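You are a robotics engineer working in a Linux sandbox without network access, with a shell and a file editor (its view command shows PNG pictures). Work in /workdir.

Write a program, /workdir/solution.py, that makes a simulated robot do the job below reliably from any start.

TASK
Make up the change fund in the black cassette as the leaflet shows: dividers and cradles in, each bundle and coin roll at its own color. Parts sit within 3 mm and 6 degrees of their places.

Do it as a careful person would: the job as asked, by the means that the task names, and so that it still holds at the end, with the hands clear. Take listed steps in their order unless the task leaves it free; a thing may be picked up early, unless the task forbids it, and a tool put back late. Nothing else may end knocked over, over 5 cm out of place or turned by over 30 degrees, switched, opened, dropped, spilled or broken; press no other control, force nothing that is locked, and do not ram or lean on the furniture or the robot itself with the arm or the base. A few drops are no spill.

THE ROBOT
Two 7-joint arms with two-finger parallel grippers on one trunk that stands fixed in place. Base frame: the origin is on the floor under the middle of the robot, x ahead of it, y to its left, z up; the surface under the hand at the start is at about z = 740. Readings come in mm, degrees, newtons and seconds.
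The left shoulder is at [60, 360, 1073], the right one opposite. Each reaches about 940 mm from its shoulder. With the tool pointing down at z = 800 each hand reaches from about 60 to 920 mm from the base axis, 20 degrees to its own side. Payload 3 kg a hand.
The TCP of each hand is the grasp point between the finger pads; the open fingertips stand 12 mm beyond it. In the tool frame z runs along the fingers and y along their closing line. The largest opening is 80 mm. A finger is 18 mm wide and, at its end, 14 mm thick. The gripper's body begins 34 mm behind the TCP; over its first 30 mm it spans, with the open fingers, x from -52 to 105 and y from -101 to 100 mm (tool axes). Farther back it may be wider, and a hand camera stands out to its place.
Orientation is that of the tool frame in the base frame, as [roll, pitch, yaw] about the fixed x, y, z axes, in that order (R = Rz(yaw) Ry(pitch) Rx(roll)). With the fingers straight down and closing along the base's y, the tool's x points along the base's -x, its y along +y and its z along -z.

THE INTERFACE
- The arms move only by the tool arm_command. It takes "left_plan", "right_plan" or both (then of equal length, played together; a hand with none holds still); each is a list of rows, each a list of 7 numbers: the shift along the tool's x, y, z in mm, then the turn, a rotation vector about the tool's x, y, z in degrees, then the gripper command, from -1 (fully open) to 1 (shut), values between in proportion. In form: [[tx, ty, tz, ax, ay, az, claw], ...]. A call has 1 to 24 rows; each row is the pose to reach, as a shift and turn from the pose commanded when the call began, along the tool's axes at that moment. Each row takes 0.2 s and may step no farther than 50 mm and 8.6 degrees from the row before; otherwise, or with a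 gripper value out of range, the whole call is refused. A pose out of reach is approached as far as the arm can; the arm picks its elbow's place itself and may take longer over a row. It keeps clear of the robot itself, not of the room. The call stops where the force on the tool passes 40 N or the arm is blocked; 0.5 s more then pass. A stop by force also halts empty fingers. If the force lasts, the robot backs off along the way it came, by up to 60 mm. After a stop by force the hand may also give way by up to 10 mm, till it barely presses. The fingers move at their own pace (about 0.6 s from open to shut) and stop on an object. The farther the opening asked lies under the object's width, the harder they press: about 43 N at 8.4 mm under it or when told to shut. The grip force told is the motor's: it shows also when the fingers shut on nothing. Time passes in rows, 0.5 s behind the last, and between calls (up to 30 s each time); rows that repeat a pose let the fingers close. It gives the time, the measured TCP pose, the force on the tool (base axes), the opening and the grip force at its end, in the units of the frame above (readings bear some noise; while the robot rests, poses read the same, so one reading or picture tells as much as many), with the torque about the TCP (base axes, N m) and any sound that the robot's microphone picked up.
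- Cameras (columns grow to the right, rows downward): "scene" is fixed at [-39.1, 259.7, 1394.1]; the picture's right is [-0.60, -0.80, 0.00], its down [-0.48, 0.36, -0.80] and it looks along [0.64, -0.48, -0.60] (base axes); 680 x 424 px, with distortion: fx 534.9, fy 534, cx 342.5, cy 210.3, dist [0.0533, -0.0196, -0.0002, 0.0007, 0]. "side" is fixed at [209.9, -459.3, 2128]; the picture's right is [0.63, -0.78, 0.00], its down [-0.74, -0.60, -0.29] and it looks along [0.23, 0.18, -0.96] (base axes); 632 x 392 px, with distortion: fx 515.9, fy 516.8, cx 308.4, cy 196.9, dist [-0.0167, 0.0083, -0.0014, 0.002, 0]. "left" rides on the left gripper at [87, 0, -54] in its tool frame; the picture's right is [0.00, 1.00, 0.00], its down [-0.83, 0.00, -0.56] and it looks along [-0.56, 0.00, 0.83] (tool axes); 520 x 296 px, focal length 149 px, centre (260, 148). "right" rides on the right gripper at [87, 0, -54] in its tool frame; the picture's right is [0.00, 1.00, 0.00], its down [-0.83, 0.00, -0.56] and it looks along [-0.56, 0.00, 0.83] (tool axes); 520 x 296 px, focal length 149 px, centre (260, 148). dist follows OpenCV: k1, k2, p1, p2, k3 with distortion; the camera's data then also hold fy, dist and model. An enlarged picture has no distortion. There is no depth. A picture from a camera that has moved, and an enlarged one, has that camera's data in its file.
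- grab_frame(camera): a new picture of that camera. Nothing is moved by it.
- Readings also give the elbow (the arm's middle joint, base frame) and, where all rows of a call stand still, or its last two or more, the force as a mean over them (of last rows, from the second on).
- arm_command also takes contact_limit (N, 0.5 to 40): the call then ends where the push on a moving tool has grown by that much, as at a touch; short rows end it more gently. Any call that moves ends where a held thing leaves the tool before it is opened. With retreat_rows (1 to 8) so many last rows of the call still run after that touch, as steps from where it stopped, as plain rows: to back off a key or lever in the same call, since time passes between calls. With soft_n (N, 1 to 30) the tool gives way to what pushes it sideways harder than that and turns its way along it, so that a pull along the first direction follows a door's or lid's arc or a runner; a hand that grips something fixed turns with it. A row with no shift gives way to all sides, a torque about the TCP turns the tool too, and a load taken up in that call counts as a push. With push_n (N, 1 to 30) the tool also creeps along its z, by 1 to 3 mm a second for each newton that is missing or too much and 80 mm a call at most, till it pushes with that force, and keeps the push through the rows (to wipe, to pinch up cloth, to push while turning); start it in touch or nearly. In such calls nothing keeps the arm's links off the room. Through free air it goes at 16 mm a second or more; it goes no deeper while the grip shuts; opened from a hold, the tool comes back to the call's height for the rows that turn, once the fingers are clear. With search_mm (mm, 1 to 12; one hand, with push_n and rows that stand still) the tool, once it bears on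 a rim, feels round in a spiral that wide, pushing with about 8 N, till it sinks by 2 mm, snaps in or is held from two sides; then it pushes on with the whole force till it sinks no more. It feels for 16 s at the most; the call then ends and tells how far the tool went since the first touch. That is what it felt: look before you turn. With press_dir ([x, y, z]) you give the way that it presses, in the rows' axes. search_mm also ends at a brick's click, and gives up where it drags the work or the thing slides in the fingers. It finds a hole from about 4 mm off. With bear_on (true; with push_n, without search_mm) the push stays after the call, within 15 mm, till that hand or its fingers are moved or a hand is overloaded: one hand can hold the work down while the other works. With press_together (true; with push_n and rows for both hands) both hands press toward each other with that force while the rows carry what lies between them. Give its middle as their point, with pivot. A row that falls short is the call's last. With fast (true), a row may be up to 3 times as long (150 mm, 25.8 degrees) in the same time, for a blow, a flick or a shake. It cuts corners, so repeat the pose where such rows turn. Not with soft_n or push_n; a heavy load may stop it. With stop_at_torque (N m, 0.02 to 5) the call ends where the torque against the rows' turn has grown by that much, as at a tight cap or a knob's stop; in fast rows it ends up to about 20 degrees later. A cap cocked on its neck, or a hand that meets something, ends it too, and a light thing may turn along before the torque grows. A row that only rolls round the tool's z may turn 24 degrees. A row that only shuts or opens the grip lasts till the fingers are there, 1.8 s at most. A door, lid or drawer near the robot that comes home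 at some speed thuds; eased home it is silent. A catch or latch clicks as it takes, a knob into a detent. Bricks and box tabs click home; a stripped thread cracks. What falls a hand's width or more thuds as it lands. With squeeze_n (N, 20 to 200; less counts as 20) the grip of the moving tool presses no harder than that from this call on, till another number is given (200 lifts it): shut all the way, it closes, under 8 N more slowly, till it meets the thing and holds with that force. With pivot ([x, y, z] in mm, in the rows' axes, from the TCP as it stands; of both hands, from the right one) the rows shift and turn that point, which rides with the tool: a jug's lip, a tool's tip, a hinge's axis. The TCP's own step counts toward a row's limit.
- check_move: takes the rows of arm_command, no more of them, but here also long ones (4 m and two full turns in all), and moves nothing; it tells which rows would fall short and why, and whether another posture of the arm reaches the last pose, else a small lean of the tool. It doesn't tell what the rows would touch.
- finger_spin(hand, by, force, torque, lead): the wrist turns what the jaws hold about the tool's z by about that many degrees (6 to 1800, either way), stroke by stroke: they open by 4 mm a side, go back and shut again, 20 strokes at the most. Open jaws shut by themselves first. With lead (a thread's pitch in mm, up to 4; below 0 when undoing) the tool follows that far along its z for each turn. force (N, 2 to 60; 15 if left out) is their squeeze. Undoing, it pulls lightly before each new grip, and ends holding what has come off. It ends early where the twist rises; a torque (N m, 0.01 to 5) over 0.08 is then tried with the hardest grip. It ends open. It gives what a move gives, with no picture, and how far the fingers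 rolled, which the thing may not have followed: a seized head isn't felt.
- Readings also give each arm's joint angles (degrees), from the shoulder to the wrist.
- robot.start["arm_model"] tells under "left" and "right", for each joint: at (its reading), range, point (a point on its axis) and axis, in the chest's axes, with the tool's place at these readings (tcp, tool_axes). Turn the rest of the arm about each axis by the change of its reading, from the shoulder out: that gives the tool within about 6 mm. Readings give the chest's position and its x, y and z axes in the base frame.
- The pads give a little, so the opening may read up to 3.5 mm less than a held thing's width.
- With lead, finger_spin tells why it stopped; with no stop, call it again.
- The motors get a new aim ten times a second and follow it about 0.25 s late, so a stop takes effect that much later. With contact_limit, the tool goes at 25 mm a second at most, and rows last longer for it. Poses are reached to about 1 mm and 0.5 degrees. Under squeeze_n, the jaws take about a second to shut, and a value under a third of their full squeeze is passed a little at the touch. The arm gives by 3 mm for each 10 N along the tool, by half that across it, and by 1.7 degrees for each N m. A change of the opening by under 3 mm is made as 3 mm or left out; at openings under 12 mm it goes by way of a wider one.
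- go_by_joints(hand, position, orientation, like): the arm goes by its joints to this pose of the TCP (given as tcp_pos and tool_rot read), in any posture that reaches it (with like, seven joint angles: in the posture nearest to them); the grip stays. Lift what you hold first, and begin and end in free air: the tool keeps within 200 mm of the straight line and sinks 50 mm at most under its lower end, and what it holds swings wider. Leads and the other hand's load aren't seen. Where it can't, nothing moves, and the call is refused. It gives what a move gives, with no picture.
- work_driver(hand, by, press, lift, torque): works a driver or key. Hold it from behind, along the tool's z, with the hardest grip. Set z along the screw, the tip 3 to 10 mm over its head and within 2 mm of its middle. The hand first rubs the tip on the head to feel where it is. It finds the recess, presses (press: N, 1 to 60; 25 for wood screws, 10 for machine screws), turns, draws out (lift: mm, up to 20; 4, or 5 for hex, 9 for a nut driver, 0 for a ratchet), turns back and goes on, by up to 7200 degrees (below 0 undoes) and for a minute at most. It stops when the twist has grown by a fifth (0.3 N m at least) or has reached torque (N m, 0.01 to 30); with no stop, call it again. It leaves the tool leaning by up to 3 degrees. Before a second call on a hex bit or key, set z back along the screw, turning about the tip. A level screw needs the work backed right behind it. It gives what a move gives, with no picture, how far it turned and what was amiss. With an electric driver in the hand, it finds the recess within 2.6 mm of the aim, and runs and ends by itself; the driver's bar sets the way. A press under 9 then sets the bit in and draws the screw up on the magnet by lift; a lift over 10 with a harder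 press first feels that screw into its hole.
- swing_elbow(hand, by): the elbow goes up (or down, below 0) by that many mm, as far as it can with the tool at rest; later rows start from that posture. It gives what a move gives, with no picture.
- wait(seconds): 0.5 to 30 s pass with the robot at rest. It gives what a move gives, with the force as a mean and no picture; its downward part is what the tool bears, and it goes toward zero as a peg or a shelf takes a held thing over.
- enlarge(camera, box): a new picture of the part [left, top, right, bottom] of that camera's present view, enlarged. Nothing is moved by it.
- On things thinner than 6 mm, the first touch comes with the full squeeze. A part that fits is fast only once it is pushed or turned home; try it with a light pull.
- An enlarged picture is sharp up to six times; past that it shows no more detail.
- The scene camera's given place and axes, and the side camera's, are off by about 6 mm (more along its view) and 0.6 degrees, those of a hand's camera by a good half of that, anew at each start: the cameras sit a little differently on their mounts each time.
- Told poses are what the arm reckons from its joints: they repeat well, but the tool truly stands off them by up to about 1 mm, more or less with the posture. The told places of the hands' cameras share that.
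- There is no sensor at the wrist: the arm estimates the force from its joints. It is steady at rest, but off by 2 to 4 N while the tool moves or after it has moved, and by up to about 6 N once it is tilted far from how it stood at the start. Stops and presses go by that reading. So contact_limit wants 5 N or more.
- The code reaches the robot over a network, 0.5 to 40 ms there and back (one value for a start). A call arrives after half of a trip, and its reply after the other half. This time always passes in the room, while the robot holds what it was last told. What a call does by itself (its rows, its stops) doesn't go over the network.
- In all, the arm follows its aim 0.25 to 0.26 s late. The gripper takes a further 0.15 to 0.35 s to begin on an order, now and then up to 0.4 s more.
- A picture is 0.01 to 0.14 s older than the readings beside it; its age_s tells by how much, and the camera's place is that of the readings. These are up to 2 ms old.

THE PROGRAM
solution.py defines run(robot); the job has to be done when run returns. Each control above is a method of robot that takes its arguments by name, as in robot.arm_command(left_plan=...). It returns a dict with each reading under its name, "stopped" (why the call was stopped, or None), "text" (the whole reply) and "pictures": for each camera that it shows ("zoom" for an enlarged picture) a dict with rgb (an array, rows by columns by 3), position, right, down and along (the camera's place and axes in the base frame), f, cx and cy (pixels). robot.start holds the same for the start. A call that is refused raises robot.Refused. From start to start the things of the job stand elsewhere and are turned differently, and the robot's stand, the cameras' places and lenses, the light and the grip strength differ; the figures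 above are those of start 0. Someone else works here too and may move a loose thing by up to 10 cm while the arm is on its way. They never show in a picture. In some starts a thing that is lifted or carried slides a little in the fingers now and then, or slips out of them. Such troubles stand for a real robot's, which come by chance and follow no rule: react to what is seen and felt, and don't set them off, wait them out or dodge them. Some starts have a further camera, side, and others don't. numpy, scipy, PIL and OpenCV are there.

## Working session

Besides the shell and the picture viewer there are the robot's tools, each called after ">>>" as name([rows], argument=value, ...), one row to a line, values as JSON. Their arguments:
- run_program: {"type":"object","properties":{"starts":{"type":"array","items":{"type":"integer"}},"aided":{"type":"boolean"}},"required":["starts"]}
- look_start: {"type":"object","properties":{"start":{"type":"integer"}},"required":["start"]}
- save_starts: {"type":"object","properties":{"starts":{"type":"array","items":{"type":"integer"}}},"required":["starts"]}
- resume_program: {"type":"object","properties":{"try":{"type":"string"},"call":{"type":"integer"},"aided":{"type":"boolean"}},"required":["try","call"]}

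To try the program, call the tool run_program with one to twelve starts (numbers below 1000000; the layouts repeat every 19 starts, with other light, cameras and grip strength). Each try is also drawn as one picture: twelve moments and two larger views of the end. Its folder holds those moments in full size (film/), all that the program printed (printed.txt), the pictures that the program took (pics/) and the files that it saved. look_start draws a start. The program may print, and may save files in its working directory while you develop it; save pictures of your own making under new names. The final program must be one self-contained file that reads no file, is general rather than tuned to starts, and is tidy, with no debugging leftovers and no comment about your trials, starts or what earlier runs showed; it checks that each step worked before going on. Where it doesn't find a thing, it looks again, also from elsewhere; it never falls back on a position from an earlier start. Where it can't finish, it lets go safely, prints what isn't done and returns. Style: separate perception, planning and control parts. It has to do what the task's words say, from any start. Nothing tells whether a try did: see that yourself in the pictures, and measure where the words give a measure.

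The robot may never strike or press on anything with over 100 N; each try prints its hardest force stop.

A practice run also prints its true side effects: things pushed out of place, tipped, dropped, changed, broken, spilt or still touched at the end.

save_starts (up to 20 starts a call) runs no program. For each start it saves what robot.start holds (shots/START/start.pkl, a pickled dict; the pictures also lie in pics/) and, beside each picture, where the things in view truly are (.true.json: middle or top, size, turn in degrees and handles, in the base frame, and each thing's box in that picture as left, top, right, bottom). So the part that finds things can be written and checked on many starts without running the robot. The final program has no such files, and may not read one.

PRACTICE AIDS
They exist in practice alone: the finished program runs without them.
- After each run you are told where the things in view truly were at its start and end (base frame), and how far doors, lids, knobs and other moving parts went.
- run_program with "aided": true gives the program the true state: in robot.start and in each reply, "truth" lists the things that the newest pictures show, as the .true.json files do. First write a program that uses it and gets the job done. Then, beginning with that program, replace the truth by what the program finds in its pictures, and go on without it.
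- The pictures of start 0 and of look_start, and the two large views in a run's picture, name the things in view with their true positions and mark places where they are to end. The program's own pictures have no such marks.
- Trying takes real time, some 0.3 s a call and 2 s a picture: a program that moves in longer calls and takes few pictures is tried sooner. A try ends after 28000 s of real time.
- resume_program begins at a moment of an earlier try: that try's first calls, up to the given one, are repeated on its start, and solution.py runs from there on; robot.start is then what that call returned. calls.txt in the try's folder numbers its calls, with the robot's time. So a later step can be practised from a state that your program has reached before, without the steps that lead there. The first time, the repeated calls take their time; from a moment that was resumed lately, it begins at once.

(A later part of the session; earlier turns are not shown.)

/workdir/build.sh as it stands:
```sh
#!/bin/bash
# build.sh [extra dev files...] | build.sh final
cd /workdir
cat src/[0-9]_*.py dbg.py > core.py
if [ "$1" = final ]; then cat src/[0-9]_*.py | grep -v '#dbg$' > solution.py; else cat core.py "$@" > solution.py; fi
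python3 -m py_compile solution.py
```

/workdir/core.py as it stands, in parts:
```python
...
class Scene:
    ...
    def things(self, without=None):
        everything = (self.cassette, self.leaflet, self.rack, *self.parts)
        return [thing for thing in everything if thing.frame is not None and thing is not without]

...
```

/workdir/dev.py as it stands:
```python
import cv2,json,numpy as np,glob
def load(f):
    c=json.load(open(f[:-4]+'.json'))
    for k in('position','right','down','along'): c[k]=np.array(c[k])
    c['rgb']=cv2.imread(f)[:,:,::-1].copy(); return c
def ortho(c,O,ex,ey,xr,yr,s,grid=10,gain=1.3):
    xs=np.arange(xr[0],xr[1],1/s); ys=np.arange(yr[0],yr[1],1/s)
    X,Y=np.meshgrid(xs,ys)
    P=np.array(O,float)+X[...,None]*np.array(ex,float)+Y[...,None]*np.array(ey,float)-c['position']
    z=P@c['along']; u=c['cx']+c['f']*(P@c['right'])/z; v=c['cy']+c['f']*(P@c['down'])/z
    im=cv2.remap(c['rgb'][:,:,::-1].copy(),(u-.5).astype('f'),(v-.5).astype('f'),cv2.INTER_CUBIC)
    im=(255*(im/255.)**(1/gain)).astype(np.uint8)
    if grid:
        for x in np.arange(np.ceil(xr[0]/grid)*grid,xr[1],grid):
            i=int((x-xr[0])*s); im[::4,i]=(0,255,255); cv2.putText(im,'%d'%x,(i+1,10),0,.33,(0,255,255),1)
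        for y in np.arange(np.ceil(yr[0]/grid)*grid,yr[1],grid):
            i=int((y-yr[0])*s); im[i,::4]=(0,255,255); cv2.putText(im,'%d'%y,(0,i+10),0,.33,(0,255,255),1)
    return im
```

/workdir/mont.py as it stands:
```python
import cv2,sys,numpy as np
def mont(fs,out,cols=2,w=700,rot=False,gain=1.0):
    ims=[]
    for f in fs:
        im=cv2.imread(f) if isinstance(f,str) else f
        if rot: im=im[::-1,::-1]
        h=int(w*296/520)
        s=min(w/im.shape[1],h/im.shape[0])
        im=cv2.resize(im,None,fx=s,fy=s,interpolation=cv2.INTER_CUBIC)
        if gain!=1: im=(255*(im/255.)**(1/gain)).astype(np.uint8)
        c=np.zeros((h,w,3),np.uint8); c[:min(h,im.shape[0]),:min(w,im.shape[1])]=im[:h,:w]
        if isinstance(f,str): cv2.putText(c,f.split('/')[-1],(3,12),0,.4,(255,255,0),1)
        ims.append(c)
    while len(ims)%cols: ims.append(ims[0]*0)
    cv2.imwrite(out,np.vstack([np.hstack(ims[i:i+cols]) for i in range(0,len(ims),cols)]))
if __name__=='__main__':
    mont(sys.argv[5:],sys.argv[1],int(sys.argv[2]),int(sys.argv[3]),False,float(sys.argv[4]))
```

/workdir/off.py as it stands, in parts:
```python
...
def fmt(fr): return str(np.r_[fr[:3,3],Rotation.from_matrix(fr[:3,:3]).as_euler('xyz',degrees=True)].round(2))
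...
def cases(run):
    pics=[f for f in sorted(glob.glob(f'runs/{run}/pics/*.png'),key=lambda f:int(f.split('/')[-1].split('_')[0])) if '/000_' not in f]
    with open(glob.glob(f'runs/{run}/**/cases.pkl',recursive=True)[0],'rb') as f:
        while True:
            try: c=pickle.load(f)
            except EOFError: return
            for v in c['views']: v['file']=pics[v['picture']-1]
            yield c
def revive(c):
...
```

```bash
cd /workdir; cat src/4_planning.py src/5_control.py
```

```text
# ======================================================================================
# Planning
# ======================================================================================

POINTING_DOWN = pose(turn=180 * Y)
MAX_OPENING = 80.0
TRAVEL_ROOM = 22.0
STRAY = 100.0      # how far a loose part may have been moved since it was seen
AMPLE = 4.0        # more room than this around the fingers is no better
BRUSH = 1.0        # by how much they may lack room, if there is no better way
MAX_TILT = 36.0    # of a hand that takes something up
DETOUR = 8.0       # what speaks against setting a part down on its way, counted like mm of room that are lacking
HANDOVER_GAP, WITHDRAWAL = 20.0, 110.0
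MEETING_POINT = np.array([480.0, 0.0, TABLE_Z + 190])


# ---- Reach ---------------------------------------------------------------------------

class Kinematics:
    """The chain of an arm's joints, as the robot tells it."""
    READY = np.array([0.0, 10.0, 0.0, 120.0, 0.0, 50.0, 0.0])
    PLACING = [0, 1, 3, 4, 5]  # the joints that place the tool's axis while the elbow stays up
    MARGIN, LEAST_BEND = 10.0, 48.0

    def __init__(self, model, chest):
        self.axes, self.points = np.array(model["axis"]) @ chest[:3, :3].T, transform(chest, model["point"])
        self.angles = np.array(model["at"])
        self.tool = chest @ pose_from_axes(model["tcp"], np.array(model["tool_axes"]).T)
        self.low, self.high = np.array(model["range"]).T + [[self.MARGIN], [-self.MARGIN]]
        self.low[3] = self.LEAST_BEND
        self.shoulder = self.points[0]
        self.wrist_sense = np.sign(self.axes[6] @ self.tool[:3, 2])

    def forward(self, joints):
        """The tool's pose at these angles, with each joint's axis and a point on it."""
        motion, axes, points = np.eye(4), [], []
        for axis, point, angle in zip(self.axes, self.points, joints - self.angles):
            axes.append(motion[:3, :3] @ axis)
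            points.append(transform(motion, point))
            motion = motion @ pose(point, axis * angle) @ pose(-point)
        return motion @ self.tool, np.array(axes), np.array(points)

    def posture(self, hand):
        """The angles that come nearest to the pose, and whether they reach it well within their ranges."""
        joints, marks = self.READY.copy(), np.array([0 * Z, -200 * Z])
        for _ in range(25):
            tool, axes, points = self.forward(joints)
            reached = transform(tool, marks)
            miss = (transform(hand, marks) - reached).ravel()
            if np.abs(miss).max() < 1:
                break
            slopes = np.radians(np.cross(axes[:, None], reached - points[:, None])).reshape(7, 6)[self.PLACING]
            step = np.linalg.solve(slopes @ slopes.T + 0.03 * np.eye(5), slopes @ miss)
            joints[self.PLACING] += step * min(1.0, 30 / np.abs(step).max())
            joints = np.clip(joints, self.low, self.high)
        middle = (self.low[6] + self.high[6]) / 2
        joints[6] = middle + wrapped(self.wrist_sense * heading(tool[:3, :3].T @ hand[:3, 0]) - middle)
        return joints, np.abs(miss).max() < 1 and self.low[6] < joints[6] < self.high[6]

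    def strain(self, *hands):
        """How far the wrist is twisted in these poses; inf if one of them is out of reach."""
        postures = (self.posture(hand) for hand in hands)
        return max(abs(joints[6]) + max(abs(joints[4]) - 80, 0) + 3 * max(25 - joints[5], 0) if reached else np.inf
                   for joints, reached in postures)

    def reaches(self, *hands):
        return self.strain(*hands) < np.inf


def hand_pose(position, yaw=0.0, lean=0.0):
    """The fingers down, the camera on the robot's side at yaw 0; a lean points the fingers ahead."""
    return pose(position, Z * yaw) @ pose(turn=-lean * Y) @ POINTING_DOWN


def backed_off(hand, distance):
    return hand @ pose(-Z * distance)


def tilt(hand):
    return np.degrees(np.arccos(np.clip(-hand[2, 2], -1, 1)))


def is_alike(hand, other):
    """Whether the fingers come to nearly the same place in these two poses."""
    return np.linalg.norm((hand - other)[:3, 3] * (1, 1, 3)) < 10 and abs(hand[:3, 1] @ other[:3, 1]) > 0.99


def camera_station(arm, eye, yaw=0.0, lean=0.0):
    """The pose of the hand that brings its camera to this place, or as near as the arm reaches."""
    hand = hand_pose((0, 0, 0), yaw, lean)
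    hand = shifted(hand, np.asarray(eye) - transform(hand, arm.mount[:3, 3]))
    inward = (arm.kinematics.shoulder + 450 * X - hand[:3, 3]) * (1, 1, 0)
    steps = [shifted(hand, inward * share) for share in np.linspace(0, 1, 30)]
    return next((step for step in steps if arm.kinematics.reaches(step)), steps[-1])


def sweep(arm, start, end, step, turn_step):
    """Poses on the straight line to end, easing in and out, spinning the way round that the wrist can."""
    swing = rotation_vector(aligning(start[:3, 2], end[:3, 2])[:3, :3])
    shift = end[:3, 3] - start[:3, 3]
    spin = offset(nudged(start, np.append(shift, swing)), end)[5]
    wrist = (arm.kinematics.posture(end)[0] - arm.kinematics.posture(start)[0])[6] * arm.kinematics.wrist_sense
    spin += 360 * round((wrist - spin) / 360)
    rows = np.ceil(1.3 * max(np.linalg.norm(shift) / step, (np.linalg.norm(swing) + abs(spin)) / turn_step, 0.1))
    shares = np.arange(1, rows + 1) / rows
    shares -= 0.3 * np.sin(2 * np.pi * shares) / (2 * np.pi)
    return [nudged(start, np.append(shift, swing) * share) @ pose(turn=Z * spin * share) for share in shares]


# ---- Travel --------------------------------------------------------------------------

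class Airspace:
    """Where an arm, with what it holds, may travel."""

    def __init__(self, scene, arm, opening=None):
        self.arm = arm
        self.things = scene.things(without=arm.load)
        self.loose = [part for part in scene.loose_parts() if part is not arm.load]
        self.bulk = hand_points(max(arm.opening, arm.asked_opening) if opening is None else opening)
        if arm.load is not None:
            self.bulk = np.vstack([self.bulk, transform(inverse(arm.grip), arm.load.shape.surface)])

    def is_free(self, hand):
        points = transform(hand, self.bulk)
        for part in self.loose:
            near = np.linalg.norm(points[:, :2] - part.position[:2], axis=1) < part.shape.size[0] / 2 + STRAY
            if (points[near, 2] < part.corners[:, 2].max() + TRAVEL_ROOM).any():
                return False
        return clearance(points, self.things) >= TRAVEL_ROOM

    def over(self, hand):
        """The lowest free pose at or over this one."""
        heights = (raised(hand, height) for height in range(0, 250, 5))
        return next((higher for higher in heights if self.is_free(higher)), raised(hand, 250))

    def route(self, goal):
        """Corners of the way to the goal: up, across as low as is free, and down."""
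        ends = self.over(self.arm.aim), self.over(goal)
        lowest = min(end[2, 3] for end in ends)
        for level in np.arange(lowest, max(lowest + 1, TABLE_Z + 380), 10):
            first, second = (at_height(end, max(level, end[2, 3])) for end in ends)
            if all(self.is_free(hand) for hand in sweep(self.arm, first, second, 25, 12)):
                break
        return [first, second, goal]


# ---- Grasps --------------------------------------------------------------------------

@dataclass
class Handling:
    """How a kind of part is taken and put in."""
    side: str          # the arm that is asked first
    depth: float       # how far the fingertips reach below its top, if it is that thick
    offsets: dict      # where along it the fingers may take it, with what speaks against each place
    entry: float       # how deep it sinks into its seat
    play: float        # how far off it may be as it enters


LONG_OFFSETS = {0: 0, 20: 2, 45: 5, 64: 8}  # a long part that is held off its middle sags
HANDLING = {"divider": Handling("left", 13.0, LONG_OFFSETS, 34.0, 0.6),
            "bundle": Handling("left", 16.0, LONG_OFFSETS, 44.0, 1.0),
            "cradle": Handling("right", 14.0, {27: 0, 35: 1}, 10.0, 0.8),
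            "roll": Handling("right", 25.0, {0: 0, 4: 0.5, 22: 7}, 11.5, 0.7)}

# The turns that bring each side of a part up; there are two ways to close the fingers on an end.
SIDES_UP = [pose(turn=X * angle) for angle in (0, 90, -90, 180)]
SIDES_UP += [pose(turn=Z * spin) @ pose(turn=Y * angle) for spin in (0, 90) for angle in (90, -90)]


@dataclass(eq=False)
class Grasp:
    grip: np.ndarray     # the hand's pose in the part once it holds it
    taking: np.ndarray   # the same before the fingers shut, which may right a leaning part
    width: float         # between the shut fingers
    span: float          # that the open fingers must clear
    depth: float
    cost: float


@cache
def grasps_of(shape):
    """All ways to take a part, each with what speaks against it."""
    handling, grasps = HANDLING[shape.kind], []
    for side in SIDES_UP[:1] if shape.kind == "roll" else SIDES_UP:
        length, width, height = np.abs(side[:3, :3]) @ shape.size
        offsets = {sense * x: cost for x, cost in handling.offsets.items() for sense in (1, -1) if x < length / 2 - 9}
        offsets = offsets or {0: 0}
        if side is not SIDES_UP[0]:  # an end is best, as it leaves the other hand room to take over
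            offsets = {x: 0.03 * (max(offsets) - abs(x)) for x in offsets}
        skews = (0,) if shape.kind == "roll" else (0, 10, -10) if width > height else (0, 10, -10, 20, -20, 30, -30)
        for x, lean, skew, spared in itertools.product(offsets, np.arange(-35, 36, 7), skews, (0, 4)):
            sine, cosine = abs(np.sin(np.radians(skew))), np.cos(np.radians(skew))
            span = width * cosine + 2 * height * sine
            depth = min(handling.depth, height - 2) - spared
            tips = height * cosine - width / 2 * sine - depth
            level = tips + FINGERTIP * np.cos(np.radians(lean)) + 9 * abs(np.sin(np.radians(lean)))
            cost = 0.1 * abs(lean) + offsets[x] + 0.2 * abs(skew) + 0.6 * spared
            for yaw in (0, 180) if span < MAX_OPENING - 5 else ():
                hand = pose(turn=Z * yaw) @ hand_pose((x, 0, level), 0, lean)
                grip, taking = (inverse(side) @ pose(-Z * height / 2, X * turn) @ hand for turn in (0, skew))
                grasps.append(Grasp(grip, taking, width, span, height - tips, cost))
    return grasps


def is_from_above(grip):
    """Whether the hand holds the part by its sides from its top, as it must to put it in."""
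    return abs(grip[1, 1]) > 0.9 and grip[2, 2] < -0.7


def is_plain(grasp):
    return is_from_above(grasp.grip) and grasp.span == grasp.width and grasp.cost < 3


def best_opening(hand, span, things):
    """The opening that leaves the fingers most room on both sides, and that room."""
    gaps = [gap for gap in (8, 6, 4.5, 3, 2, 1.5) if span + 2 * gap <= MAX_OPENING]
    rooms = [min(gap, clearance(transform(hand, finger_points(span + 2 * gap)), things) + 0.5) for gap in gaps]
    best = np.argmax(np.array(rooms) + 0.01 * np.array(gaps))
    return span + 2 * gaps[best], rooms[best]


def cheapest(options, costs):
    """The option that costs least, or None if all cost inf; costs(option) is drawn on only as far as needed."""
    queue = [(0.0, i, option, costs(option)) for i, option in enumerate(options)]
    while queue:
        total, i, option, items = heapq.heappop(queue)
        cost = next(items, None)
        if cost is None:
            return option
        if cost < np.inf:
            heapq.heappush(queue, (total + cost, i, option, items))
    return None


def tightness(room):
    return max(AMPLE - room, 0) ** 2 / AMPLE if room >= -BRUSH else np.inf


def body_room(hand, things):
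    return clearance(transform(hand, HAND_BODY_POINTS), things) / 3


def plan_put(scene, arm, part, grip, last_turn=None):
    """How awkward it is for the arm to put the part in with this grip, and which way round; inf and None if it can't."""
    things, options = scene.things(without=part), [(np.inf, None)]
    for turn in (0, 180):
        hand = scene.place_of(part, turn) @ grip
        room = min(clearance(transform(hand, finger_points(part.shape.size[1])), things) + 0.5, body_room(hand, things))
        strain = arm.kinematics.strain(hand, raised(hand, 90))
        options.append((tightness(room) + 0.02 * strain + 3 * (last_turn not in (None, turn)), turn))
    return min(options, key=lambda option: option[0])


@dataclass
class Pick:
    arm: object
    grasp: Grasp
    opening: float


def plan_pick(scene, arms, part, frame):
    """The best way for one of the arms to take the part from this pose and get it on; None if there is none."""
    things = scene.things(without=part)

    @cache
    def opening_for(grasp):
        return best_opening(frame @ grasp.taking, grasp.span, things)

    @cache
    def detour_for(arm):
        plain = filter(is_plain, grasps_of(part.shape))
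        return DETOUR * all(plan_put(scene, arm, part, grasp.grip)[1] is None for grasp in plain)

    def costs(option):
        grasp, (arm, other) = option
        hand, direct = frame @ grasp.taking, is_from_above(grasp.grip)
        yield grasp.cost + 3 * (arm.side != HANDLING[part.shape.kind].side)
        yield 5 * sum(is_alike(hand, miss) for miss in scene.misses)
        if not direct:
            camera_away = arm.sign * grasp.grip[:3, 0] @ np.cross(Z, grasp.grip[:3, 2]) > 0  # as the hands will meet
            yield 8 + 4 * camera_away + detour_for(other)
        yield tightness(opening_for(grasp)[1])
        yield 0.02 * arm.kinematics.strain(hand, raised(hand, 70))
        yield tightness(body_room(hand, things))
        if direct:
            yield min(plan_put(scene, arm, part, grasp.grip)[0], 2 * DETOUR)
        elif plan_handover(scene, arm, other, part, grasp.grip) is None:
            yield np.inf

    def suits(grasp):
        """A skewed grasp is only for righting a part that leans; it would jam one that stands in a slot."""
        limit = MAX_TILT if grasp.span == grasp.width else min(tilt(frame @ grasp.grip) - 5, MAX_TILT)
        return tilt(frame @ grasp.taking) < limit

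    best = cheapest(itertools.product(filter(suits, grasps_of(part.shape)), (arms, arms[::-1])), costs)
    return best and Pick(best[1][0], best[0], opening_for(best[0])[0])


# ---- Turning a part by way of the other hand -----------------------------------------

@dataclass
class Handover:
    frame: np.ndarray   # of the part as the hands meet
    grasp: Grasp        # of the hand that takes over


def hands_apart(shape, giving, taking):
    """The distance between two hands that have these grips on a part, their fingers a little open."""
    first, second = (np.abs(grip[:3, 1]) @ shape.size + HANDOVER_GAP for grip in (giving, taking))
    points = transform(inverse(giving) @ taking, hand_points(round(second))[::2])
    return box_distance(points, np.vstack([HAND_BODY, finger_boxes(first)])).min()


def meeting(giver, taker, giving, taking):
    """A pose of the part that both hands reach from their own sides, as upright as may be; or None."""
    facing = aligning(giving[:3, 2] - taking[:3, 2], Y * taker.sign)
    steepest = angle_between(giving[:3, 2], taking[:3, 2]) / 2 + 20

    def costs(frame):
        hands = {giver: frame @ giving, taker: frame @ taking}
        leaning = max(tilt(hand) for hand in hands.values())
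        yield leaning if leaning < steepest else np.inf
        for arm, hand in hands.items():
            yield 0 if transform(hand, HAND_BODY_POINTS)[:, 2].min() > TABLE_Z + 100 else np.inf
            yield 0.1 * arm.kinematics.strain(hand, backed_off(hand, WITHDRAWAL))

    return cheapest((pose(MEETING_POINT, Z * swing) @ pose(turn=X * roll) @ pose(turn=Y * spin) @ facing
                     for swing, roll, spin in grid((0, 25, -25), (0, 15, -15), range(0, 360, 30))), costs)


def plan_handover(scene, giver, taker, part, grip):
    """Where the other hand can take the part over from above; None if it cannot."""
    @cache
    def frame_for(grasp):
        return meeting(giver, taker, grip, grasp.grip)

    def costs(grasp):
        yield grasp.cost
        yield 0 if hands_apart(part.shape, grip, grasp.grip) > 10 else np.inf
        yield min(plan_put(scene, taker, part, grasp.grip)[0], DETOUR)
        yield np.inf if frame_for(grasp) is None else 0.01 * taker.kinematics.strain(frame_for(grasp) @ grasp.grip)

    best = cheapest(filter(is_plain, grasps_of(part.shape)), costs)
    return best and Handover(frame_for(best), best)


# ---- Setting down and pushing --------------------------------------------------------

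def plan_set_down(scene, arm, part):
    """A pose of the hand that stands its load on a free spot of the table before the robot; or None."""
    things = scene.things(without=part)
    bulk = np.vstack([hand_points(MAX_OPENING), transform(inverse(arm.grip), part.shape.surface)])
    held = hand_pose((0, 0, 0)) @ inverse(arm.grip)
    up = max((sense * held[:3, axis] for axis in range(3) for sense in (1, -1)), key=lambda axis: axis[2])
    resting = aligning(up, Z) @ hand_pose((0, 0, 0))
    height = TABLE_Z - transform(resting @ inverse(arm.grip), part.shape.corners)[:, 2].min()
    spots = grid(range(430, 700, 30), range(-480, 481, 30))
    spots = spots[np.argsort(np.linalg.norm(spots - (MEETING_POINT[0], 0.5 * scene.cassette.position[1]), axis=1))]
    for (x, y), yaw in itertools.product(spots, (0, -60 * arm.sign)):
        hand = pose((x, y, height), Z * yaw) @ resting
        if distance_to(transform(hand, bulk), things, 25) >= 25 and arm.kinematics.reaches(hand, raised(hand, 90)):
            return hand
    return None


@dataclass
class Push:
    arm: object
    start: np.ndarray
    end: np.ndarray


def plan_push(scene, arms, part):
    """A push with shut fingers that gets the part away from what hems it in; None if there is no room for one."""
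    things, points, pushes = scene.things(without=part), transform(part.frame, part.shape.surface), []
    ahead = heading(part.frame[:3, 0])
    for angle, distance in grid((ahead, ahead + 180, ahead + 90, ahead - 90), (32, 50)):
        way = pose(turn=Z * angle)[:3, 0]
        beside = np.abs((points - part.position) @ np.cross(Z, way)) < 9
        rear = points[beside][(points[beside] @ way).argmin()]
        contact = part.position + way * ((rear - part.position) @ way)
        face = points[beside & (np.abs((points - rear) @ way) < 9)]
        contact[2] = max(face[:, 2].min() + 2.5, face[:, 2].max() - 14) + FINGERTIP
        moved = shifted(part.frame, way * distance)
        jam = clearance(points, things) - clearance(points + way * distance, things)
        for arm, yaw in itertools.product(arms, (0, 180, 90, -90)):
            start = hand_pose(contact - way * (15 if yaw % 180 == 0 else 21), angle + yaw)
            end = shifted(start, way * (distance + 6))
            path = (transform(between(start, end, share), hand_points(0)) for share in np.linspace(0, 1, 6))
            if min(clearance(bulk, things) for bulk in path) > 0.5 and arm.kinematics.reaches(start, end):
                frees = plan_pick(scene, arms, part, moved) is not None
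                pushes.append((10 * frees - max(jam, 0) - 0.02 * distance, Push(arm, start, end)))
                break
    return max(pushes, key=lambda entry: entry[0], default=(0, None))[1]


# ======================================================================================
# Control
# ======================================================================================

MAX_ROWS = 24
PAD_GIVE = 4.5


class Setback(Exception):
    """A step did not work; the part has to be tried afresh."""


class Missing(Setback):
    """The part cannot be had at all."""


class Arm:
    """One arm with its gripper and camera."""

    def __init__(self, robot, side):
        self.robot, self.side = robot, side
        self.camera = Camera()
        self.sign = 1 if side == "left" else -1
        chest = pose_from_axes(robot.start["chest position"], np.array(robot.start["chest axes"]).T)
        self.kinematics = Kinematics(robot.start["arm_model"][side], chest)
        self.load, self.grip, self.grip_width = None, None, 0.0
        self.read(robot.start)
        self.aim = self.tool
        self.asked_opening = self.opening
        self.lens = robot.start["pictures"][side]
        self.mount = inverse(self.tool) @ self.view_of(self.lens).told

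    def order(self, control, **arguments):
        try:
            reply = getattr(self.robot, control)(**arguments)
        except self.robot.Refused as refusal:
            raise Setback(f"the robot refused an order ({refusal})") from None
        log.reply(reply)  #dbg
        return reply

    def read(self, reply):
        turn = Rotation.from_euler("xyz", reply[f"{self.side}_tool_rot"], degrees=True)
        self.tool = pose(reply[f"{self.side}_tcp_pos"], turn.as_rotvec(degrees=True))
        self.opening = reply[f"{self.side}_opening"]
        self.force = np.array(reply[f"{self.side}_wrist_force"])  #dbg

    def check_load(self):
        if self.load is not None and self.opening < self.grip_width - 3:
            part, self.load = self.load, None
            part.frame = self.tool @ inverse(self.grip)
            log("DROP", part, part.position)  #dbg
            raise Setback("it slipped out of the fingers")

    # ---- Moving ----

    def follow(self, poses, **options):
        """Goes through the poses, one to a row; gives the reason if the arm was stopped."""
        claw = float(np.clip(1 - 2 * self.asked_opening / MAX_OPENING, -1, 1))
        for first in range(0, len(poses), MAX_ROWS):
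            batch = poses[first:first + MAX_ROWS]
            rows = [[*map(float, offset(self.aim, target)), claw] for target in batch]
            reply = self.order("arm_command", **{f"{self.side}_plan": rows}, **options)
            self.read(reply)
            miss = offset(batch[-1], self.tool)
            astray = max(np.linalg.norm(miss[:3]), 2 * np.linalg.norm(miss[3:]))
            stopped = reply["stopped"] or ("it fell short" if astray > 15 else None)
            drift = 0.0 if options else 0.2 if astray < 4 else 1.0  # in touch, the arm gives; in the open, it does not
            self.aim = self.tool if stopped else between(batch[-1], self.tool, drift)
            if astray > 4 and not stopped: log("    astray", miss, "F", self.force)  #dbg
            if stopped: log("    stop:", stopped[:150], "miss", miss, "F", self.force, "op", self.opening)  #dbg
            self.check_load()
            if stopped:
                return stopped
        return None

    def move(self, *corners, step=45.0, **options):
        """Goes straight from corner to corner, by at most step mm a row."""
        poses = [self.aim]
        for corner in corners:
            if np.abs(offset(poses[-1], corner)).max() > 0.02:
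                poses += sweep(self, poses[-1], corner, step, 8.3)
        return self.follow(poses[1:], **options)

    def settle(self, target, lever, tolerance):
        """Corrects the pose till points a lever's length along the tool's x lie within the tolerance."""
        for _ in range(6):
            miss = departure(self.tool, target)
            ends = transform(self.tool, [X * lever, -X * lever]) - transform(target, [X * lever, -X * lever])
            log("    settle", miss, np.abs(ends[:, :2]).max().round(2))  #dbg
            if np.abs(ends[:, :2]).max() < tolerance and np.abs(miss[3:]).max() < 0.7:
                break
            self.follow([nudged(self.aim, -0.5 * miss)])
        self.aim = shifted(target, Z * miss[2])

    def advance(self, target, force, step):
        """Goes gently to the target or till it meets the force; tells how far short of it the hand has stopped."""
        way = target[:3, 3] - self.aim[:3, 3]
        count = max(1, int(np.ceil(np.linalg.norm(way) / step)))
        self.follow([shifted(self.aim, way * (i + 1) / count) for i in range(count)], contact_limit=force)
        return (target - self.tool)[:3, 3] @ unit(way)

    def rest(self):
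        self.read(self.order("wait", seconds=0.5))
        self.check_load()

    # ---- Gripping ----

    def set_opening(self, opening):
        self.asked_opening = opening
        self.follow([self.aim])
        log("    opening", opening, self.opening, self.force)  #dbg

    def take(self, part, frame, width):
        """Shuts the fingers, which should hold the part in this pose; tells whether they have met it."""
        self.set_opening(0.0)
        if not width - PAD_GIVE < self.opening < width + 2:
            return False
        self.load, self.grip, self.grip_width = part, squared(inverse(frame) @ self.tool), self.opening
        return True

    def let_go(self, opening):
        self.load.frame, self.load = self.tool @ inverse(self.grip), None
        self.follow([self.tool])
        self.set_opening(opening)

    # ---- Looking ----

    def view_of(self, picture):
        log.pictures += 1  #dbg
        return View(picture, self.camera, self.tool, self.opening)

    def look(self, points=None, margin=0.0):
        """A picture, enlarged to these points and so many mm around them if any are given."""
        self.rest()
        if points is None:
            return self.view_of(self.order("grab_frame", camera=self.side)["pictures"][self.side])
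        size = np.array(self.lens["rgb"].shape[1::-1], float)
        placed = transform(inverse(self.tool @ self.mount @ self.camera.mount_error), points)
        pixels = [self.lens["cx"], self.lens["cy"]] + self.lens["f"] * placed[:, :2] / np.maximum(placed[:, 2:], 1)
        border = 6 + self.lens["f"] * margin / np.maximum(placed[:, 2:], 1)
        low, high = np.clip((pixels - border).min(0), 0, size), np.clip((pixels + border).max(0), 0, size)
        half = size / 2 * np.clip(((high - low) / size).max(), 0.2, 1)
        middle = np.clip((low + high) / 2, half, size - half)
        window = [float(edge) for edge in (*(middle - half), *(middle + half))]
        return self.view_of(self.order("enlarge", camera=self.side, box=window)["pictures"]["zoom"])
```

```bash
cd /workdir; cat ed.py; cat dbg.py | head -80; cat l.sh odd.py; ls runs | tail -30; cat off.py
```

```text
class Ed:
    def __init__(s,p): s.p=p if '/' in p else [f for f in __import__('glob').glob('src/*.py') if p in f][0]; s.s=open(s.p).read()
    def __call__(s,a,b,n=1):
        assert s.s.count(a)==n,(s.s.count(a),a)
        s.s=s.s.replace(a,b); open(s.p,'w').write(s.s)
    def block(s,start,end,b):
        assert s.s.count(start)==1,(s.s.count(start),start)
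        i=s.s.index(start); j=s.s.index(end,i+len(start)) if end else len(s.s)
        s.s=s.s[:i]+b+s.s[j:]; open(s.p,'w').write(s.s)


import pickle as _pickle
np.set_printoptions(precision=2, suppress=True, linewidth=220, legacy='1.25')
def log(*a):
    line = ' '.join([f"{log.time:6.1f}", *[str(round(float(x), 2) if isinstance(x, (float, np.floating)) else np.array(x) if isinstance(x, tuple) else x) for x in a]])
    if log.recording:
        with open('log.txt', 'a') as f: f.write(line + '\n')
    else: print(line)
log.time = 0
log.pictures = -2
log.recording = True
def euler(fr): return np.r_[fr[:3,3],Rotation.from_matrix(fr[:3,:3]).as_euler('xyz',degrees=True)].round(1)
def show(fit, ref=None):
    return fit and f"q={fit.quality:.2f} s={fit.support:.2f} c={fit.color:.2f} e={fit.evidence:.0f} {euler(fit.frame) if ref is None else departure(fit.frame, ref).round(1)}"
def _describe(t):
    return dict(kind=t.shape.kind, color=t.shape.color, size=t.shape.size, frame=t.frame, place=t.place, seated=t.seated)
def record(tag, views, scene, part=None, extra=None):
    if not log.recording: return
    with open('cases.pkl', 'ab') as f:
        _pickle.dump(dict(tag=tag, t=log.time, truth=log.truth, extra=extra, views=[dict(picture=v.index, told=v.told, tool=v.tool, opening=v.opening,
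                          mount_error=v.camera.mount_error, table=v.camera.table_color) for v in views],
                          part=None if part is None else scene.parts.index(part), parts=[_describe(p) for p in scene.parts],
                          fixed=[_describe(t) for t in (scene.cassette, scene.leaflet, scene.rack)]), f)
log.truth = []
def _reply(reply):
    log.time = reply.get("t", log.time)
    truth = reply.get("truth")
    if truth:
        log.truth = truth if isinstance(truth, list) else truth.get("things", truth)
        if not hasattr(log, "said"): log.said = True; log("TRUTHFORMAT", str(truth)[:300])
log.reply = _reply
NAMES = {"red roll": "penny", "blue roll": "nickel", "green roll": "dime", "orange roll": "quarter", "divider": "bill divider", "blue bundle": "one dollar",
         "red bundle": "five dollar", "yellow bundle": "ten dollar", "purple bundle": "twenty dollar"}
def true(part, fit):
    """the fit against the truth"""
    if not log.truth or fit is None: return ""
    frame = getattr(fit, "frame", fit)
    key = NAMES.get(str(part), f"{part.shape.color} coin cradle")
    ts = [t for t in log.truth if isinstance(t, dict) and t.get("name", "").startswith(key)]
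    if not ts: return "T?"
    t = min(ts, key=lambda t: np.linalg.norm(frame[:3, 3] - t["centre"]))
    return f"ERR {(frame[:3, 3] - t['centre']).round(1)} yaw {wrapped(2 * (heading(frame[:3, 0]) - t.get('yaw', 0))) / 2:.0f} tilt {t.get('tilt')}"
#!/bin/bash
# l.sh run t0 t1 [exclude]
awk -v a=${2:-0} -v b=${3:-99999} '$1>=a && $1<=b' runs/$1/log.txt | grep -v -E "settle|way up|  cassette q=0.[6-9]${4:+|$4}" | sed -e 's/the force on the tool changed by as much.*miss/contact/' -e 's/stopped in //' -e 's/  */ /g' -e 's/\[ /[/g' -e 's/ s=[0-9.]*//' | cut -c1-${W:-150}
# prints the unusual lines of runs' logs
import sys,re,glob,numpy as np
for run in sorted(sum((glob.glob(f"runs/{a}" if "start" in a else f"runs/{a}*") for a in sys.argv[1:]),[])):
    print('#####',run); cur=''; said=False
    for l in open(run+'/log.txt'):
        l=re.sub(r' +',' ',l.strip()).replace('[ ','['); l=re.sub(r'the force on the tool changed by as much.*','contact',l); l=re.sub(r' s=[\d.]+| e=-?\d+','',l)
        w=l.split()
        if len(w)<2: continue
        if w[1]=='==': cur=l; said=False; continue
        q=re.search(r'q=([\d.]+)',l); q=float(q.group(1)) if q else None
        e=re.search(r'ERR \[([^]]*)\]',l); e=np.abs(np.array(e.group(1).split(),float)).max() if e else 0
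        nums=lambda i:np.array(re.findall(r'\[([^]]*)\]',l)[i].split(),float)
        k=w[1]; odd=k in('SETBACK','DROP','explored','examined','handover','set','push','astray','way','MOVED','RECHECK')
        if k=='stop:': odd='contact' not in l
        if k=='leaflet': odd=q is None or q<.7
        if k=='cassette': odd=q is not None and (np.abs(nums(0)[:3]).max()>2.5)
        if k=='survey': odd=(q is None or q<.6 or e>4) and cur==''
        if k=='track': odd=q<.62 or e>2.5
        if k=='in': odd=float(w[3])<.55 or e>2.5 or np.abs(nums(0)).max()>3
        if k=='pick': odd=float(w[w.index('cost')+1])>2.5
        if k=='sunk': odd=abs(nums(0)[2])>2
        if k in('result','FINAL'): odd=nums(0)[0]>2.2 or nums(0)[1]>4
        if odd:
            if not said and cur: print(cur); said=True
            print('  ',l[:150])
008_start3
009_start3
010_start0
011_start0
011_start1
011_start2
011_start4
012_start0
013_start0
013_start15
013_start3
013_start8
014_start0
014_start15
014_start3
014_start5
014_start6
014_start8
015_start1
015_start10
015_start11
015_start12
015_start13
015_start14
015_start16
015_start17
015_start2
015_start4
015_start7
015_start9
from core import *
import dev, json, time, glob, os, pickle
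from mont import mont
np.set_printoptions(precision=2,suppress=True,linewidth=200)
MOUNT=pose_from_axes([86.5,0,-53.5],np.array([[0,1,0],[-.829,0,-.5592],[-.5592,0,.829]]).T)
def view(f,cam,op=80):
    c=dev.load(f); v=View(c,cam,np.eye(4),op); v.tool=v.told@inverse(MOUNT)
    if cam.table_color is None: cam.table_color=measure_table_color(v)
    return v
def overlay(v,items,s=2,things=()):
    im=(255*(np.clip(v.rgb[:,:,::-1],0,255)/255.)**.75); im[~v.open_area]*=.7
    im=cv2.resize(im.astype(np.uint8),None,fx=s,fy=s,interpolation=cv2.INTER_CUBIC)
    for sh,fr in items:
        eye=transform(inverse(fr),v.eye); ok=sh.edges.facing(eye)
        if sh.kind!='roll': ok&=~blocked(sh.edges.points,eye,sh.boxes,-.6)
        P=transform(fr,sh.edges.points[ok]); P=P[~hidden_by(things,P,v.eye)]
        for u,w in (v.pixels(v.placed(P))+.5)*s:
            if 1<u<im.shape[1]-1 and 1<w<im.shape[0]-1: im[int(w-.5):int(w-.5)+2,int(u-.5):int(u-.5)+2]=(0,255,255) if sh.color not in('yellow','orange') else (255,255,0)
    return im
def fmt(fr): return str(np.r_[fr[:3,3],Rotation.from_matrix(fr[:3,:3]).as_euler('xyz',degrees=True)].round(2))
log.recording=False
_shapes={}
def shape_of(d):
    k=(d['kind'],d['color'],round(d['size'][1]))
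    if k not in _shapes:
        _shapes[k]=rack_shape(round(d['size'][1]/38)) if k[0]=='rack' else globals()[k[0]+'_shape'](*([k[1]] if k[1] else []))
    return _shapes[k]
def cases(run):
    pics=[f for f in sorted(glob.glob(f'runs/{run}/pics/*.png'),key=lambda f:int(f.split('/')[-1].split('_')[0])) if '/000_' not in f]
    with open(glob.glob(f'runs/{run}/**/cases.pkl',recursive=True)[0],'rb') as f:
        while True:
            try: c=pickle.load(f)
            except EOFError: return
            for v in c['views']: v['file']=pics[v['picture']-1]
            yield c
def revive(c):
    V=[]
    for d in c['views']:
        v=View(dev.load(d['file']),Camera(d['table'],d['mount_error']),d['tool'],d['opening']); v.file=d['file']
        assert np.abs(v.told-d['told']).max()<.2,d['file']
        V.append(v)
    sc=Scene(); mk=lambda d:Thing(shape_of(d),d['frame'],d['place'],d['seated'])
    sc.cassette,sc.leaflet,sc.rack=map(mk,c['fixed']); sc.parts=[mk(d) for d in c['parts']]
    return V,sc,(None if c['part'] is None else sc.parts[c['part']])
class FakeRobot:
    start=pickle.load(open('shots/0/start.pkl','rb'))
def arms(): return [Arm(FakeRobot,s) for s in('left','right')]
def hits(v,shape,frame,things=(),s=4,crop=True):
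    m=match_edges(v,shape,frame,.6,things); mis,_,_,sc=edge_residuals(m,frame)
    ok=set(m.found[np.abs(mis)<np.maximum(.4*sc,.7)]); im=overlay(v,[],s); im0=im.copy()
    P=(v.pixels(v.placed(transform(frame,shape.edges.points[m.visible])))+.5)*s
    for i,(u,w) in zip(m.visible,P): cv2.circle(im,(int(u),int(w)),1,(0,255,0) if i in ok else (0,0,255),-1)
    if crop and len(P):
        a=np.maximum(P.min(0)-30,0).astype(int); b=(P.max(0)+30).astype(int); im=im[a[1]:b[1],a[0]:b[0]]; im0=im0[a[1]:b[1],a[0]:b[0]]
    return im0,im
```

```bash
cd /workdir; python3 odd.py 015_start13 | cut -c1-220 | head -70
```

```text
##### runs/015_start13
   32.6 survey divider q=0.96 c=0.83 [666.2 76.6 767. 0. -0.2 -0.2] ERR [0.2 2.6 5. ] yaw -0 tilt 0
   64.1 survey red cradle None
   70.0 survey red cradle None
104.7 == divider
   113.1 SETBACK the fingers missed it
   126.6 way up [579, 877, 875, 871, 878, 260, 878]
   126.6 explored divider q=0.83 c=0.96 [666.2 74.2 762.5 0.2 0.1 179.8] ERR [0.2 0.2 0.5] yaw -0 tilt 0
   151.6 way up [1291, 834, 834, 834, 834, 832, 834]
   151.6 examined divider [666.4 74.3 762.9 -0. 0. 179.7] ERR [0.4 0.3 0.9] yaw -0 tilt 0
   159.5 stop: stopped in row 4 (left hand): the force on the tool passed its limit at 40 N (the readings are from after the stop); the commanded pose is
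   161.2 SETBACK the fingers missed it
   174.7 way up [865, 570, 570, 570, 570, 566, 570]
   174.7 explored divider q=0.83 c=0.96 [666.2 74.3 762.8 -0.2 -0.1 -0.2] ERR [0.2 0.3 0.8] yaw -0 tilt 0
   199.1 way up [1274, 825, 825, 825, 825, 825, 825]
   199.1 examined divider [666.4 74.4 763. 0. -0. -0.3] ERR [0.4 0.4 1. ] yaw -0 tilt 0
   208.8 SETBACK the fingers missed it
   222.4 way up [586, 892, 897, 890, 896, 484, 896]
   222.4 explored divider q=0.84 c=0.96 [666.3 74.2 762.4 0.2 0.1 179.8] ERR [0.3 0.2 0.4] yaw -0 tilt 0
   246.7 way up [1274, 828, 826, 828, 826, 821, 826]
   246.7 examined divider [666.1 74.3 762.7 0.1 -0. 179.7] ERR [0.1 0.3 0.7] yaw -0 tilt 0
   246.7 pick left [0. 0. 26.01] [0.12 -0. -0.99] cost 3.1 opening 24.0
   256.7 SETBACK the fingers missed it
   270.3 way up [870, 589, 588, 584, 588, 586, 586]
   270.3 explored divider q=0.85 c=0.97 [666.4 74.2 762.7 0.2 0.1 179.7] ERR [0.4 0.2 0.7] yaw -0 tilt 0
   295.0 way up [1224, 792, 789, 786, 789, 791, 789]
   295.0 examined divider [666.5 74.4 762.4 -0. 0.1 179.7] ERR [0.5 0.4 0.4] yaw -0 tilt 0
   295.0 pick left [-20. 0. 25.] [-0. 0. -1.] cost 4.4 opening 24.0
   305.5 SETBACK the fingers missed it
   319.0 way up [959, 604, 602, 600, 602, 602, 600]
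   319.0 explored divider q=0.87 c=0.97 [666.3 74.2 762.7 0.2 0.1 179.8] ERR [0.3 0.2 0.7] yaw -0 tilt 0
   343.1 way up [1186, 761, 764, 763, 761, 759, 761]
   343.1 examined divider [666.2 74.3 762.6 -0.1 0.1 179.7] ERR [0.2 0.3 0.6] yaw -0 tilt 0
   343.1 pick left [-45. 0. 21.] [-0. 0. -1.] cost 5.0 opening 24.0
   354.2 SETBACK the fingers missed it
   367.7 way up [866, 568, 570, 570, 570, 568, 568]
   367.7 explored divider q=0.83 c=0.97 [666.4 74.3 762.9 -0.3 -0.2 -0.2] ERR [0.4 0.3 0.9] yaw -0 tilt 0
   391.2 way up [1298, 840, 836, 840, 836, 838, 836]
   391.2 examined divider [666.2 74.3 762.7 0. -0.1 -0.3] ERR [0.2 0.3 0.7] yaw -0 tilt 0
   391.2 pick left [-20. 0. 25.] [0. 0. -1.] cost 4.4 opening 24.0
   400.7 SETBACK the fingers missed it
   414.2 way up [593, 903, 892, 896, 892, 446, 894]
   414.2 explored divider q=0.85 c=0.97 [666.3 74.2 762.8 0.3 0.1 179.8] ERR [0.3 0.2 0.8] yaw -0 tilt 0
   438.0 way up [1282, 825, 827, 827, 827, 827, 827]
   438.0 examined divider [666.2 74.2 762.6 0. 0. 179.7] ERR [0.2 0.2 0.6] yaw -0 tilt 0
   447.2 SETBACK the fingers missed it
   460.7 way up [578, 864, 864, 862, 866, 569, 862]
   460.7 explored divider q=0.83 c=0.97 [666.4 74.2 762.7 -0.4 -0.2 -0.2] ERR [0.4 0.2 0.7] yaw -0 tilt 0
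   484.4 way up [1257, 819, 817, 817, 821, 821, 821]
   484.4 examined divider [666. 74.4 762.9 0. -0.2 -0.2] ERR [0. 0.4 0.9] yaw -0 tilt 0
   484.4 pick left [-45. 0. 21.] [0. 0. -1.] cost 5.0 opening 24.0
   494.9 SETBACK the fingers missed it
   508.4 way up [597, 877, 878, 871, 878, 562, 873]
   508.4 explored divider q=0.86 c=0.96 [666.2 74.4 762.6 0.2 0.1 179.7] ERR [0.2 0.4 0.6] yaw -0 tilt 0
   532.2 way up [1285, 843, 841, 843, 841, 839, 841]
   532.2 examined divider [666.4 74.3 762.5 -0. 0. 179.7] ERR [0.4 0.3 0.5] yaw -0 tilt 0
   541.7 SETBACK the fingers missed it
541.7 == divider
   562.4 astray [-0.47 -0.45 -4.24 0.06 0.04 -0.15] F [-1.5 1. 7.4]
567.7 == divider
   580.7 way up [620, 923, 928, 918, 926, 489, 924]
   580.7 explored divider q=0.86 c=0.92 [666.3 74.3 763. 0.1 0.2 179.8] ERR [0.3 0.3 1. ] yaw -0 tilt 0
   604.1 way up [1261, 829, 831, 833, 832, 830, 832]
   604.1 examined divider [666.3 74.3 762.6 0. 0. 179.7] ERR [0.3 0.3 0.6] yaw -0 tilt 0
   604.1 pick left [-45. 0. 25.] [-0. 0. -1.] cost 7.4 opening 24.0
   614.7 SETBACK the fingers missed it
   628.2 way up [822, 589, 580, 584, 584, 586, 580]
   628.2 explored divider q=0.82 c=0.92 [666.3 74.1 762.8 0.3 0.2 179.8] ERR [0.3 0.1 0.8] yaw -0 tilt 0
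   651.4 way up [1286, 836, 836, 836, 836, 836, 836]
   651.4 examined divider [666.4 74.4 762.5 0. 0. 179.7] ERR [0.4 0.4 0.5] yaw -0 tilt 0
```

```bash
cd /workdir; W=260 ./l.sh 015_start13 104 114; W=400 ./l.sh 015_start13 151 162; grep -n "stop:" runs/015_start13/log.txt | sed -n 2,3p; ls runs/015_start13 | head -20; sed -n 1,400p runs/015_start13/calls.txt | awk '$0 ~ / 15[3-9]\./' | cut -c1-200 | head
```

```text
 104.7 track divider q=0.95 c=1.00 e=296 [-0.4 0.8 -0.5 -0.7 -0.1 0.2] ERR [-0.1 0.4 1. ] yaw 0 tilt 0
 104.7 result divider [0.91 0.66]
 104.7 == divider
 104.7 pick left [0. 0. 21.] [0. 0. -1.] cost 0.0 opening 15.0
 108.1 track divider q=0.89 c=1.00 e=354 [-0.1 -2.1 -2.6 0.1 0. -0. ] ERR [0.2 0.4 2.4] yaw -0 tilt 0
 111.4 stop: row 5 (left hand): contact [-0.36 -0.68 -9.35 0.01 0.11 -0.26] F [-0.1 -0.7 1.8] op 15.2
 112.2 opening 15.0 15.5 [-0.8 -0.9 2. ]
 113.1 SETBACK the fingers missed it
 151.6 track divider q=0.97 c=0.97 e=1294 [0.2 0.1 0.4 0.2 0.1 -0. ] ERR [0.4 0.3 0.9] yaw -0 tilt 0
 151.6 examined divider [666.4 74.3 762.9 -0. 0. 179.7] ERR [0.4 0.3 0.9] yaw -0 tilt 0
 151.6 pick left [-20. 0. 21.] [-0. 0. -1.] cost 2.0 opening 24.0
 157.1 track divider q=0.92 c=1.00 e=245 [-0. -0.2 0.2 -0.5 0.2 -0. ] ERR [0.4 0.1 1. ] yaw -0 tilt 0
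 159.5 stop: row 4 (left hand): the force on the tool passed its limit at 40 N (the readings are from after the stop); the commanded pose is now the mea miss [-0.52 0.05 -10.57 -0.16 -0.12 -0.1 ] F [-0.3 -1.7 0.7] op 24.1
 160.3 opening 24.0 24.1 [-0.6 -1.9 0.4]
 161.2 SETBACK the fingers missed it
51: 111.4     stop: stopped in row 5 (left hand): the force on the tool changed by as much as was asked; the commanded pose now lies on the row's line, as far along as th miss [-0.36 -0.68 -9.35  0.01  0.11 -0.26] F [-0.1 -0.7  1.8] op 15.2
63: 159.5     stop: stopped in row 4 (left hand): the force on the tool passed its limit at 40 N (the readings are from after the stop); the commanded pose is now the mea miss [ -0.52   0.05 -10.57  -0.16  -0.12  -0.1 ] F [-0.3 -1.7  0.7] op 24.1
calls.txt
cases.pkl
film
film.png
log.txt
pics
printed.txt
solution.py
105 156.0 s arm_command
106 157.1 s wait
107 157.1 s enlarge
108 158.3 s arm_command
109 159.5 s arm_command
```

```bash
cd /workdir; cat > t3.py <<'E'
from off import *
for c in cases('015_start13'):
    if 155<c['t']<158:
        V,sc,p=revive(c)
        print(c['tag'],c['t'],V[0].file,fmt(V[0].tool))
        for t in sc.things(): print(t,fmt(t.frame),t.seated)
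        for t in c['truth']: print(t['name'],t.get('centre'),t.get('size'))
E
./build.sh; python3 t3.py; cat runs/015_start13/printed.txt | head -5
```

```text
track 157.1 runs/015_start13/pics/129_zoom.png [685.9  74.3 846.8 179.9  -0.4 179.8]
cassette [675.19 -79.84 740.13   0.01   0.03   0.04] False
leaflet [884.1   -7.54 738.35  -1.49  31.     2.14] False
rack [614.4  218.78 740.     0.     0.   -10.59] False
divider [674.9   -4.6  770.99  -0.58  -0.24   0.06] True
divider [666.4   74.31 762.85  -0.01   0.03 179.74] False
divider [603.4  198.1  767.42  -0.08   0.29 -10.55] False
orange cradle [ 542.25 -311.67  753.85    0.45   -0.13   30.85] False
green cradle [ 609.31 -476.53  752.19    0.26   -0.37   53.04] False
blue cradle [ 497.32 -220.97  753.17    0.11   -0.07   16.2 ] False
red cradle [ 425.46 -321.63  753.88    0.87   -0.19  -64.5 ] False
orange roll [ 796.17 -401.67  757.32    0.01   -0.05   -4.65] False
green roll [ 802.88 -298.19  754.24   -0.     -0.09   -3.12] False
blue roll [ 791.9  -454.03  755.94   -0.     -0.12   -3.92] False
red roll [ 799.37 -350.02  754.75   -0.     -0.04   -4.13] False
blue bundle [617.59 273.34 778.25   0.35  -0.03 -10.64] False
red bundle [631.65 348.08 777.96   0.16   0.03 -10.57] False
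yellow bundle [610.29 235.85 777.97   0.04   0.05 -10.61] False
purple bundle [624.68 310.69 777.96   0.08   0.04 -10.55] False
bill divider [675.0, -5.0, 770.0] [176.0, 12.0, 44.0]
bill divider [666.0, 74.0, 762.0] [176.0, 12.0, 44.0]
bill divider [603.0, 198.0, 767.0] [176.0, 12.0, 44.0]
one dollar bundle [617.0, 273.0, 778.0] [156.0, 11.0, 66.0]
five dollar bundle [632.0, 347.0, 778.0] [156.0, 11.0, 66.0]
ten dollar bundle [610.0, 235.0, 778.0] [156.0, 11.0, 66.0]
twenty dollar bundle [624.0, 310.0, 778.0] [156.0, 11.0, 66.0]
red coin cradle [426.0, -321.0, 753.0] [40.0, 90.0, 26.0]
penny roll [799.0, -350.0, 755.0] [20.0, 20.0, 77.0]
blue coin cradle [497.0, -220.0, 753.0] [40.0, 90.0, 26.0]
nickel roll [792.0, -453.0, 756.0] [22.0, 22.0, 79.0]
green coin cradle [610.0, -476.0, 753.0] [40.0, 90.0, 26.0]
dime roll [802.0, -298.0, 754.0] [18.0, 18.0, 69.0]
orange coin cradle [543.0, -311.0, 753.0] [40.0, 90.0, 26.0]
quarter roll [796.0, -401.0, 757.0] [25.0, 25.0, 71.0]
change fund cassette [675.0, -80.0, 761.0] [270.0, 200.0, 42.0]
The divider: the fingers missed it.
The divider: the fingers missed it.
The divider: the fingers missed it.
The divider: the fingers missed it.
The divider: the fingers missed it.
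```

```bash
cd /workdir; cat acc.py; python3 acc.py 014 015 2>&1 | tail -40
```

```text
import sys,glob,re,numpy as np
np.set_printoptions(precision=2,suppress=True,linewidth=200)
res={}
for run in sorted(sum((glob.glob(f'runs/{a}*') for a in sys.argv[1:]),[])):
    if run.endswith('015_start14') or run.endswith('015_start2'): continue
    L=open(run+'/log.txt').read().splitlines(); nums=lambda l,i:np.array(re.findall(r'\[([^]]*)\]',l)[i].split(),float)
    for i,l in enumerate(L):
        if ' result ' in l and 'ERR' in L[i-1]:
            kind=re.search(r'(divider|cradle|roll|bundle)',l).group(1)
            sunk=[m for m in L[i-8:i] if ' sunk ' in m]
            res.setdefault(kind,[]).append(np.r_[nums(l,0),nums(L[i-1],1),nums(sunk[-1],0)[:3] if sunk else [0,0,0]])
for k,v in res.items():
    v=np.array(v); print(k,len(v),'cols: dist ang | err xyz | sunk xyz'); print('  mean',v.mean(0)); print('  std ',v.std(0)); print('  max ',np.abs(v).max(0))
divider 47 cols: dist ang | err xyz | sunk xyz
  mean [ 1.07  0.47 -0.08 -0.18  0.19  0.47 -0.26  0.97]
  std  [0.29 0.34 0.55 0.51 0.58 0.22 0.22 0.35]
  max  [1.96 1.94 1.3  1.1  1.3  0.86 0.64 1.84]
cradle 63 cols: dist ang | err xyz | sunk xyz
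  mean [ 0.52  0.21  0.   -0.18 -0.39  0.45  0.06  0.08]
  std  [0.15 0.1  0.45 0.59 0.36 0.23 0.23 0.26]
  max  [0.85 0.51 1.3  1.4  1.1  0.89 0.55 0.89]
roll 63 cols: dist ang | err xyz | sunk xyz
  mean [ 1.31  0.91 -0.69 -0.19  1.13  0.21  0.01  0.44]
  std  [0.41 0.15 0.46 0.55 0.47 0.33 0.28 0.4 ]
  max  [2.48 1.38 2.1  1.3  2.3  1.44 1.02 2.28]
bundle 60 cols: dist ang | err xyz | sunk xyz
  mean [ 0.76  0.27  0.4  -0.22 -0.3   0.59 -0.16  0.38]
  std  [0.51 0.12 0.47 0.57 0.43 0.43 0.29 0.29]
  max  [2.43 0.72 1.6  1.5  1.1  1.45 0.97 0.97]
```

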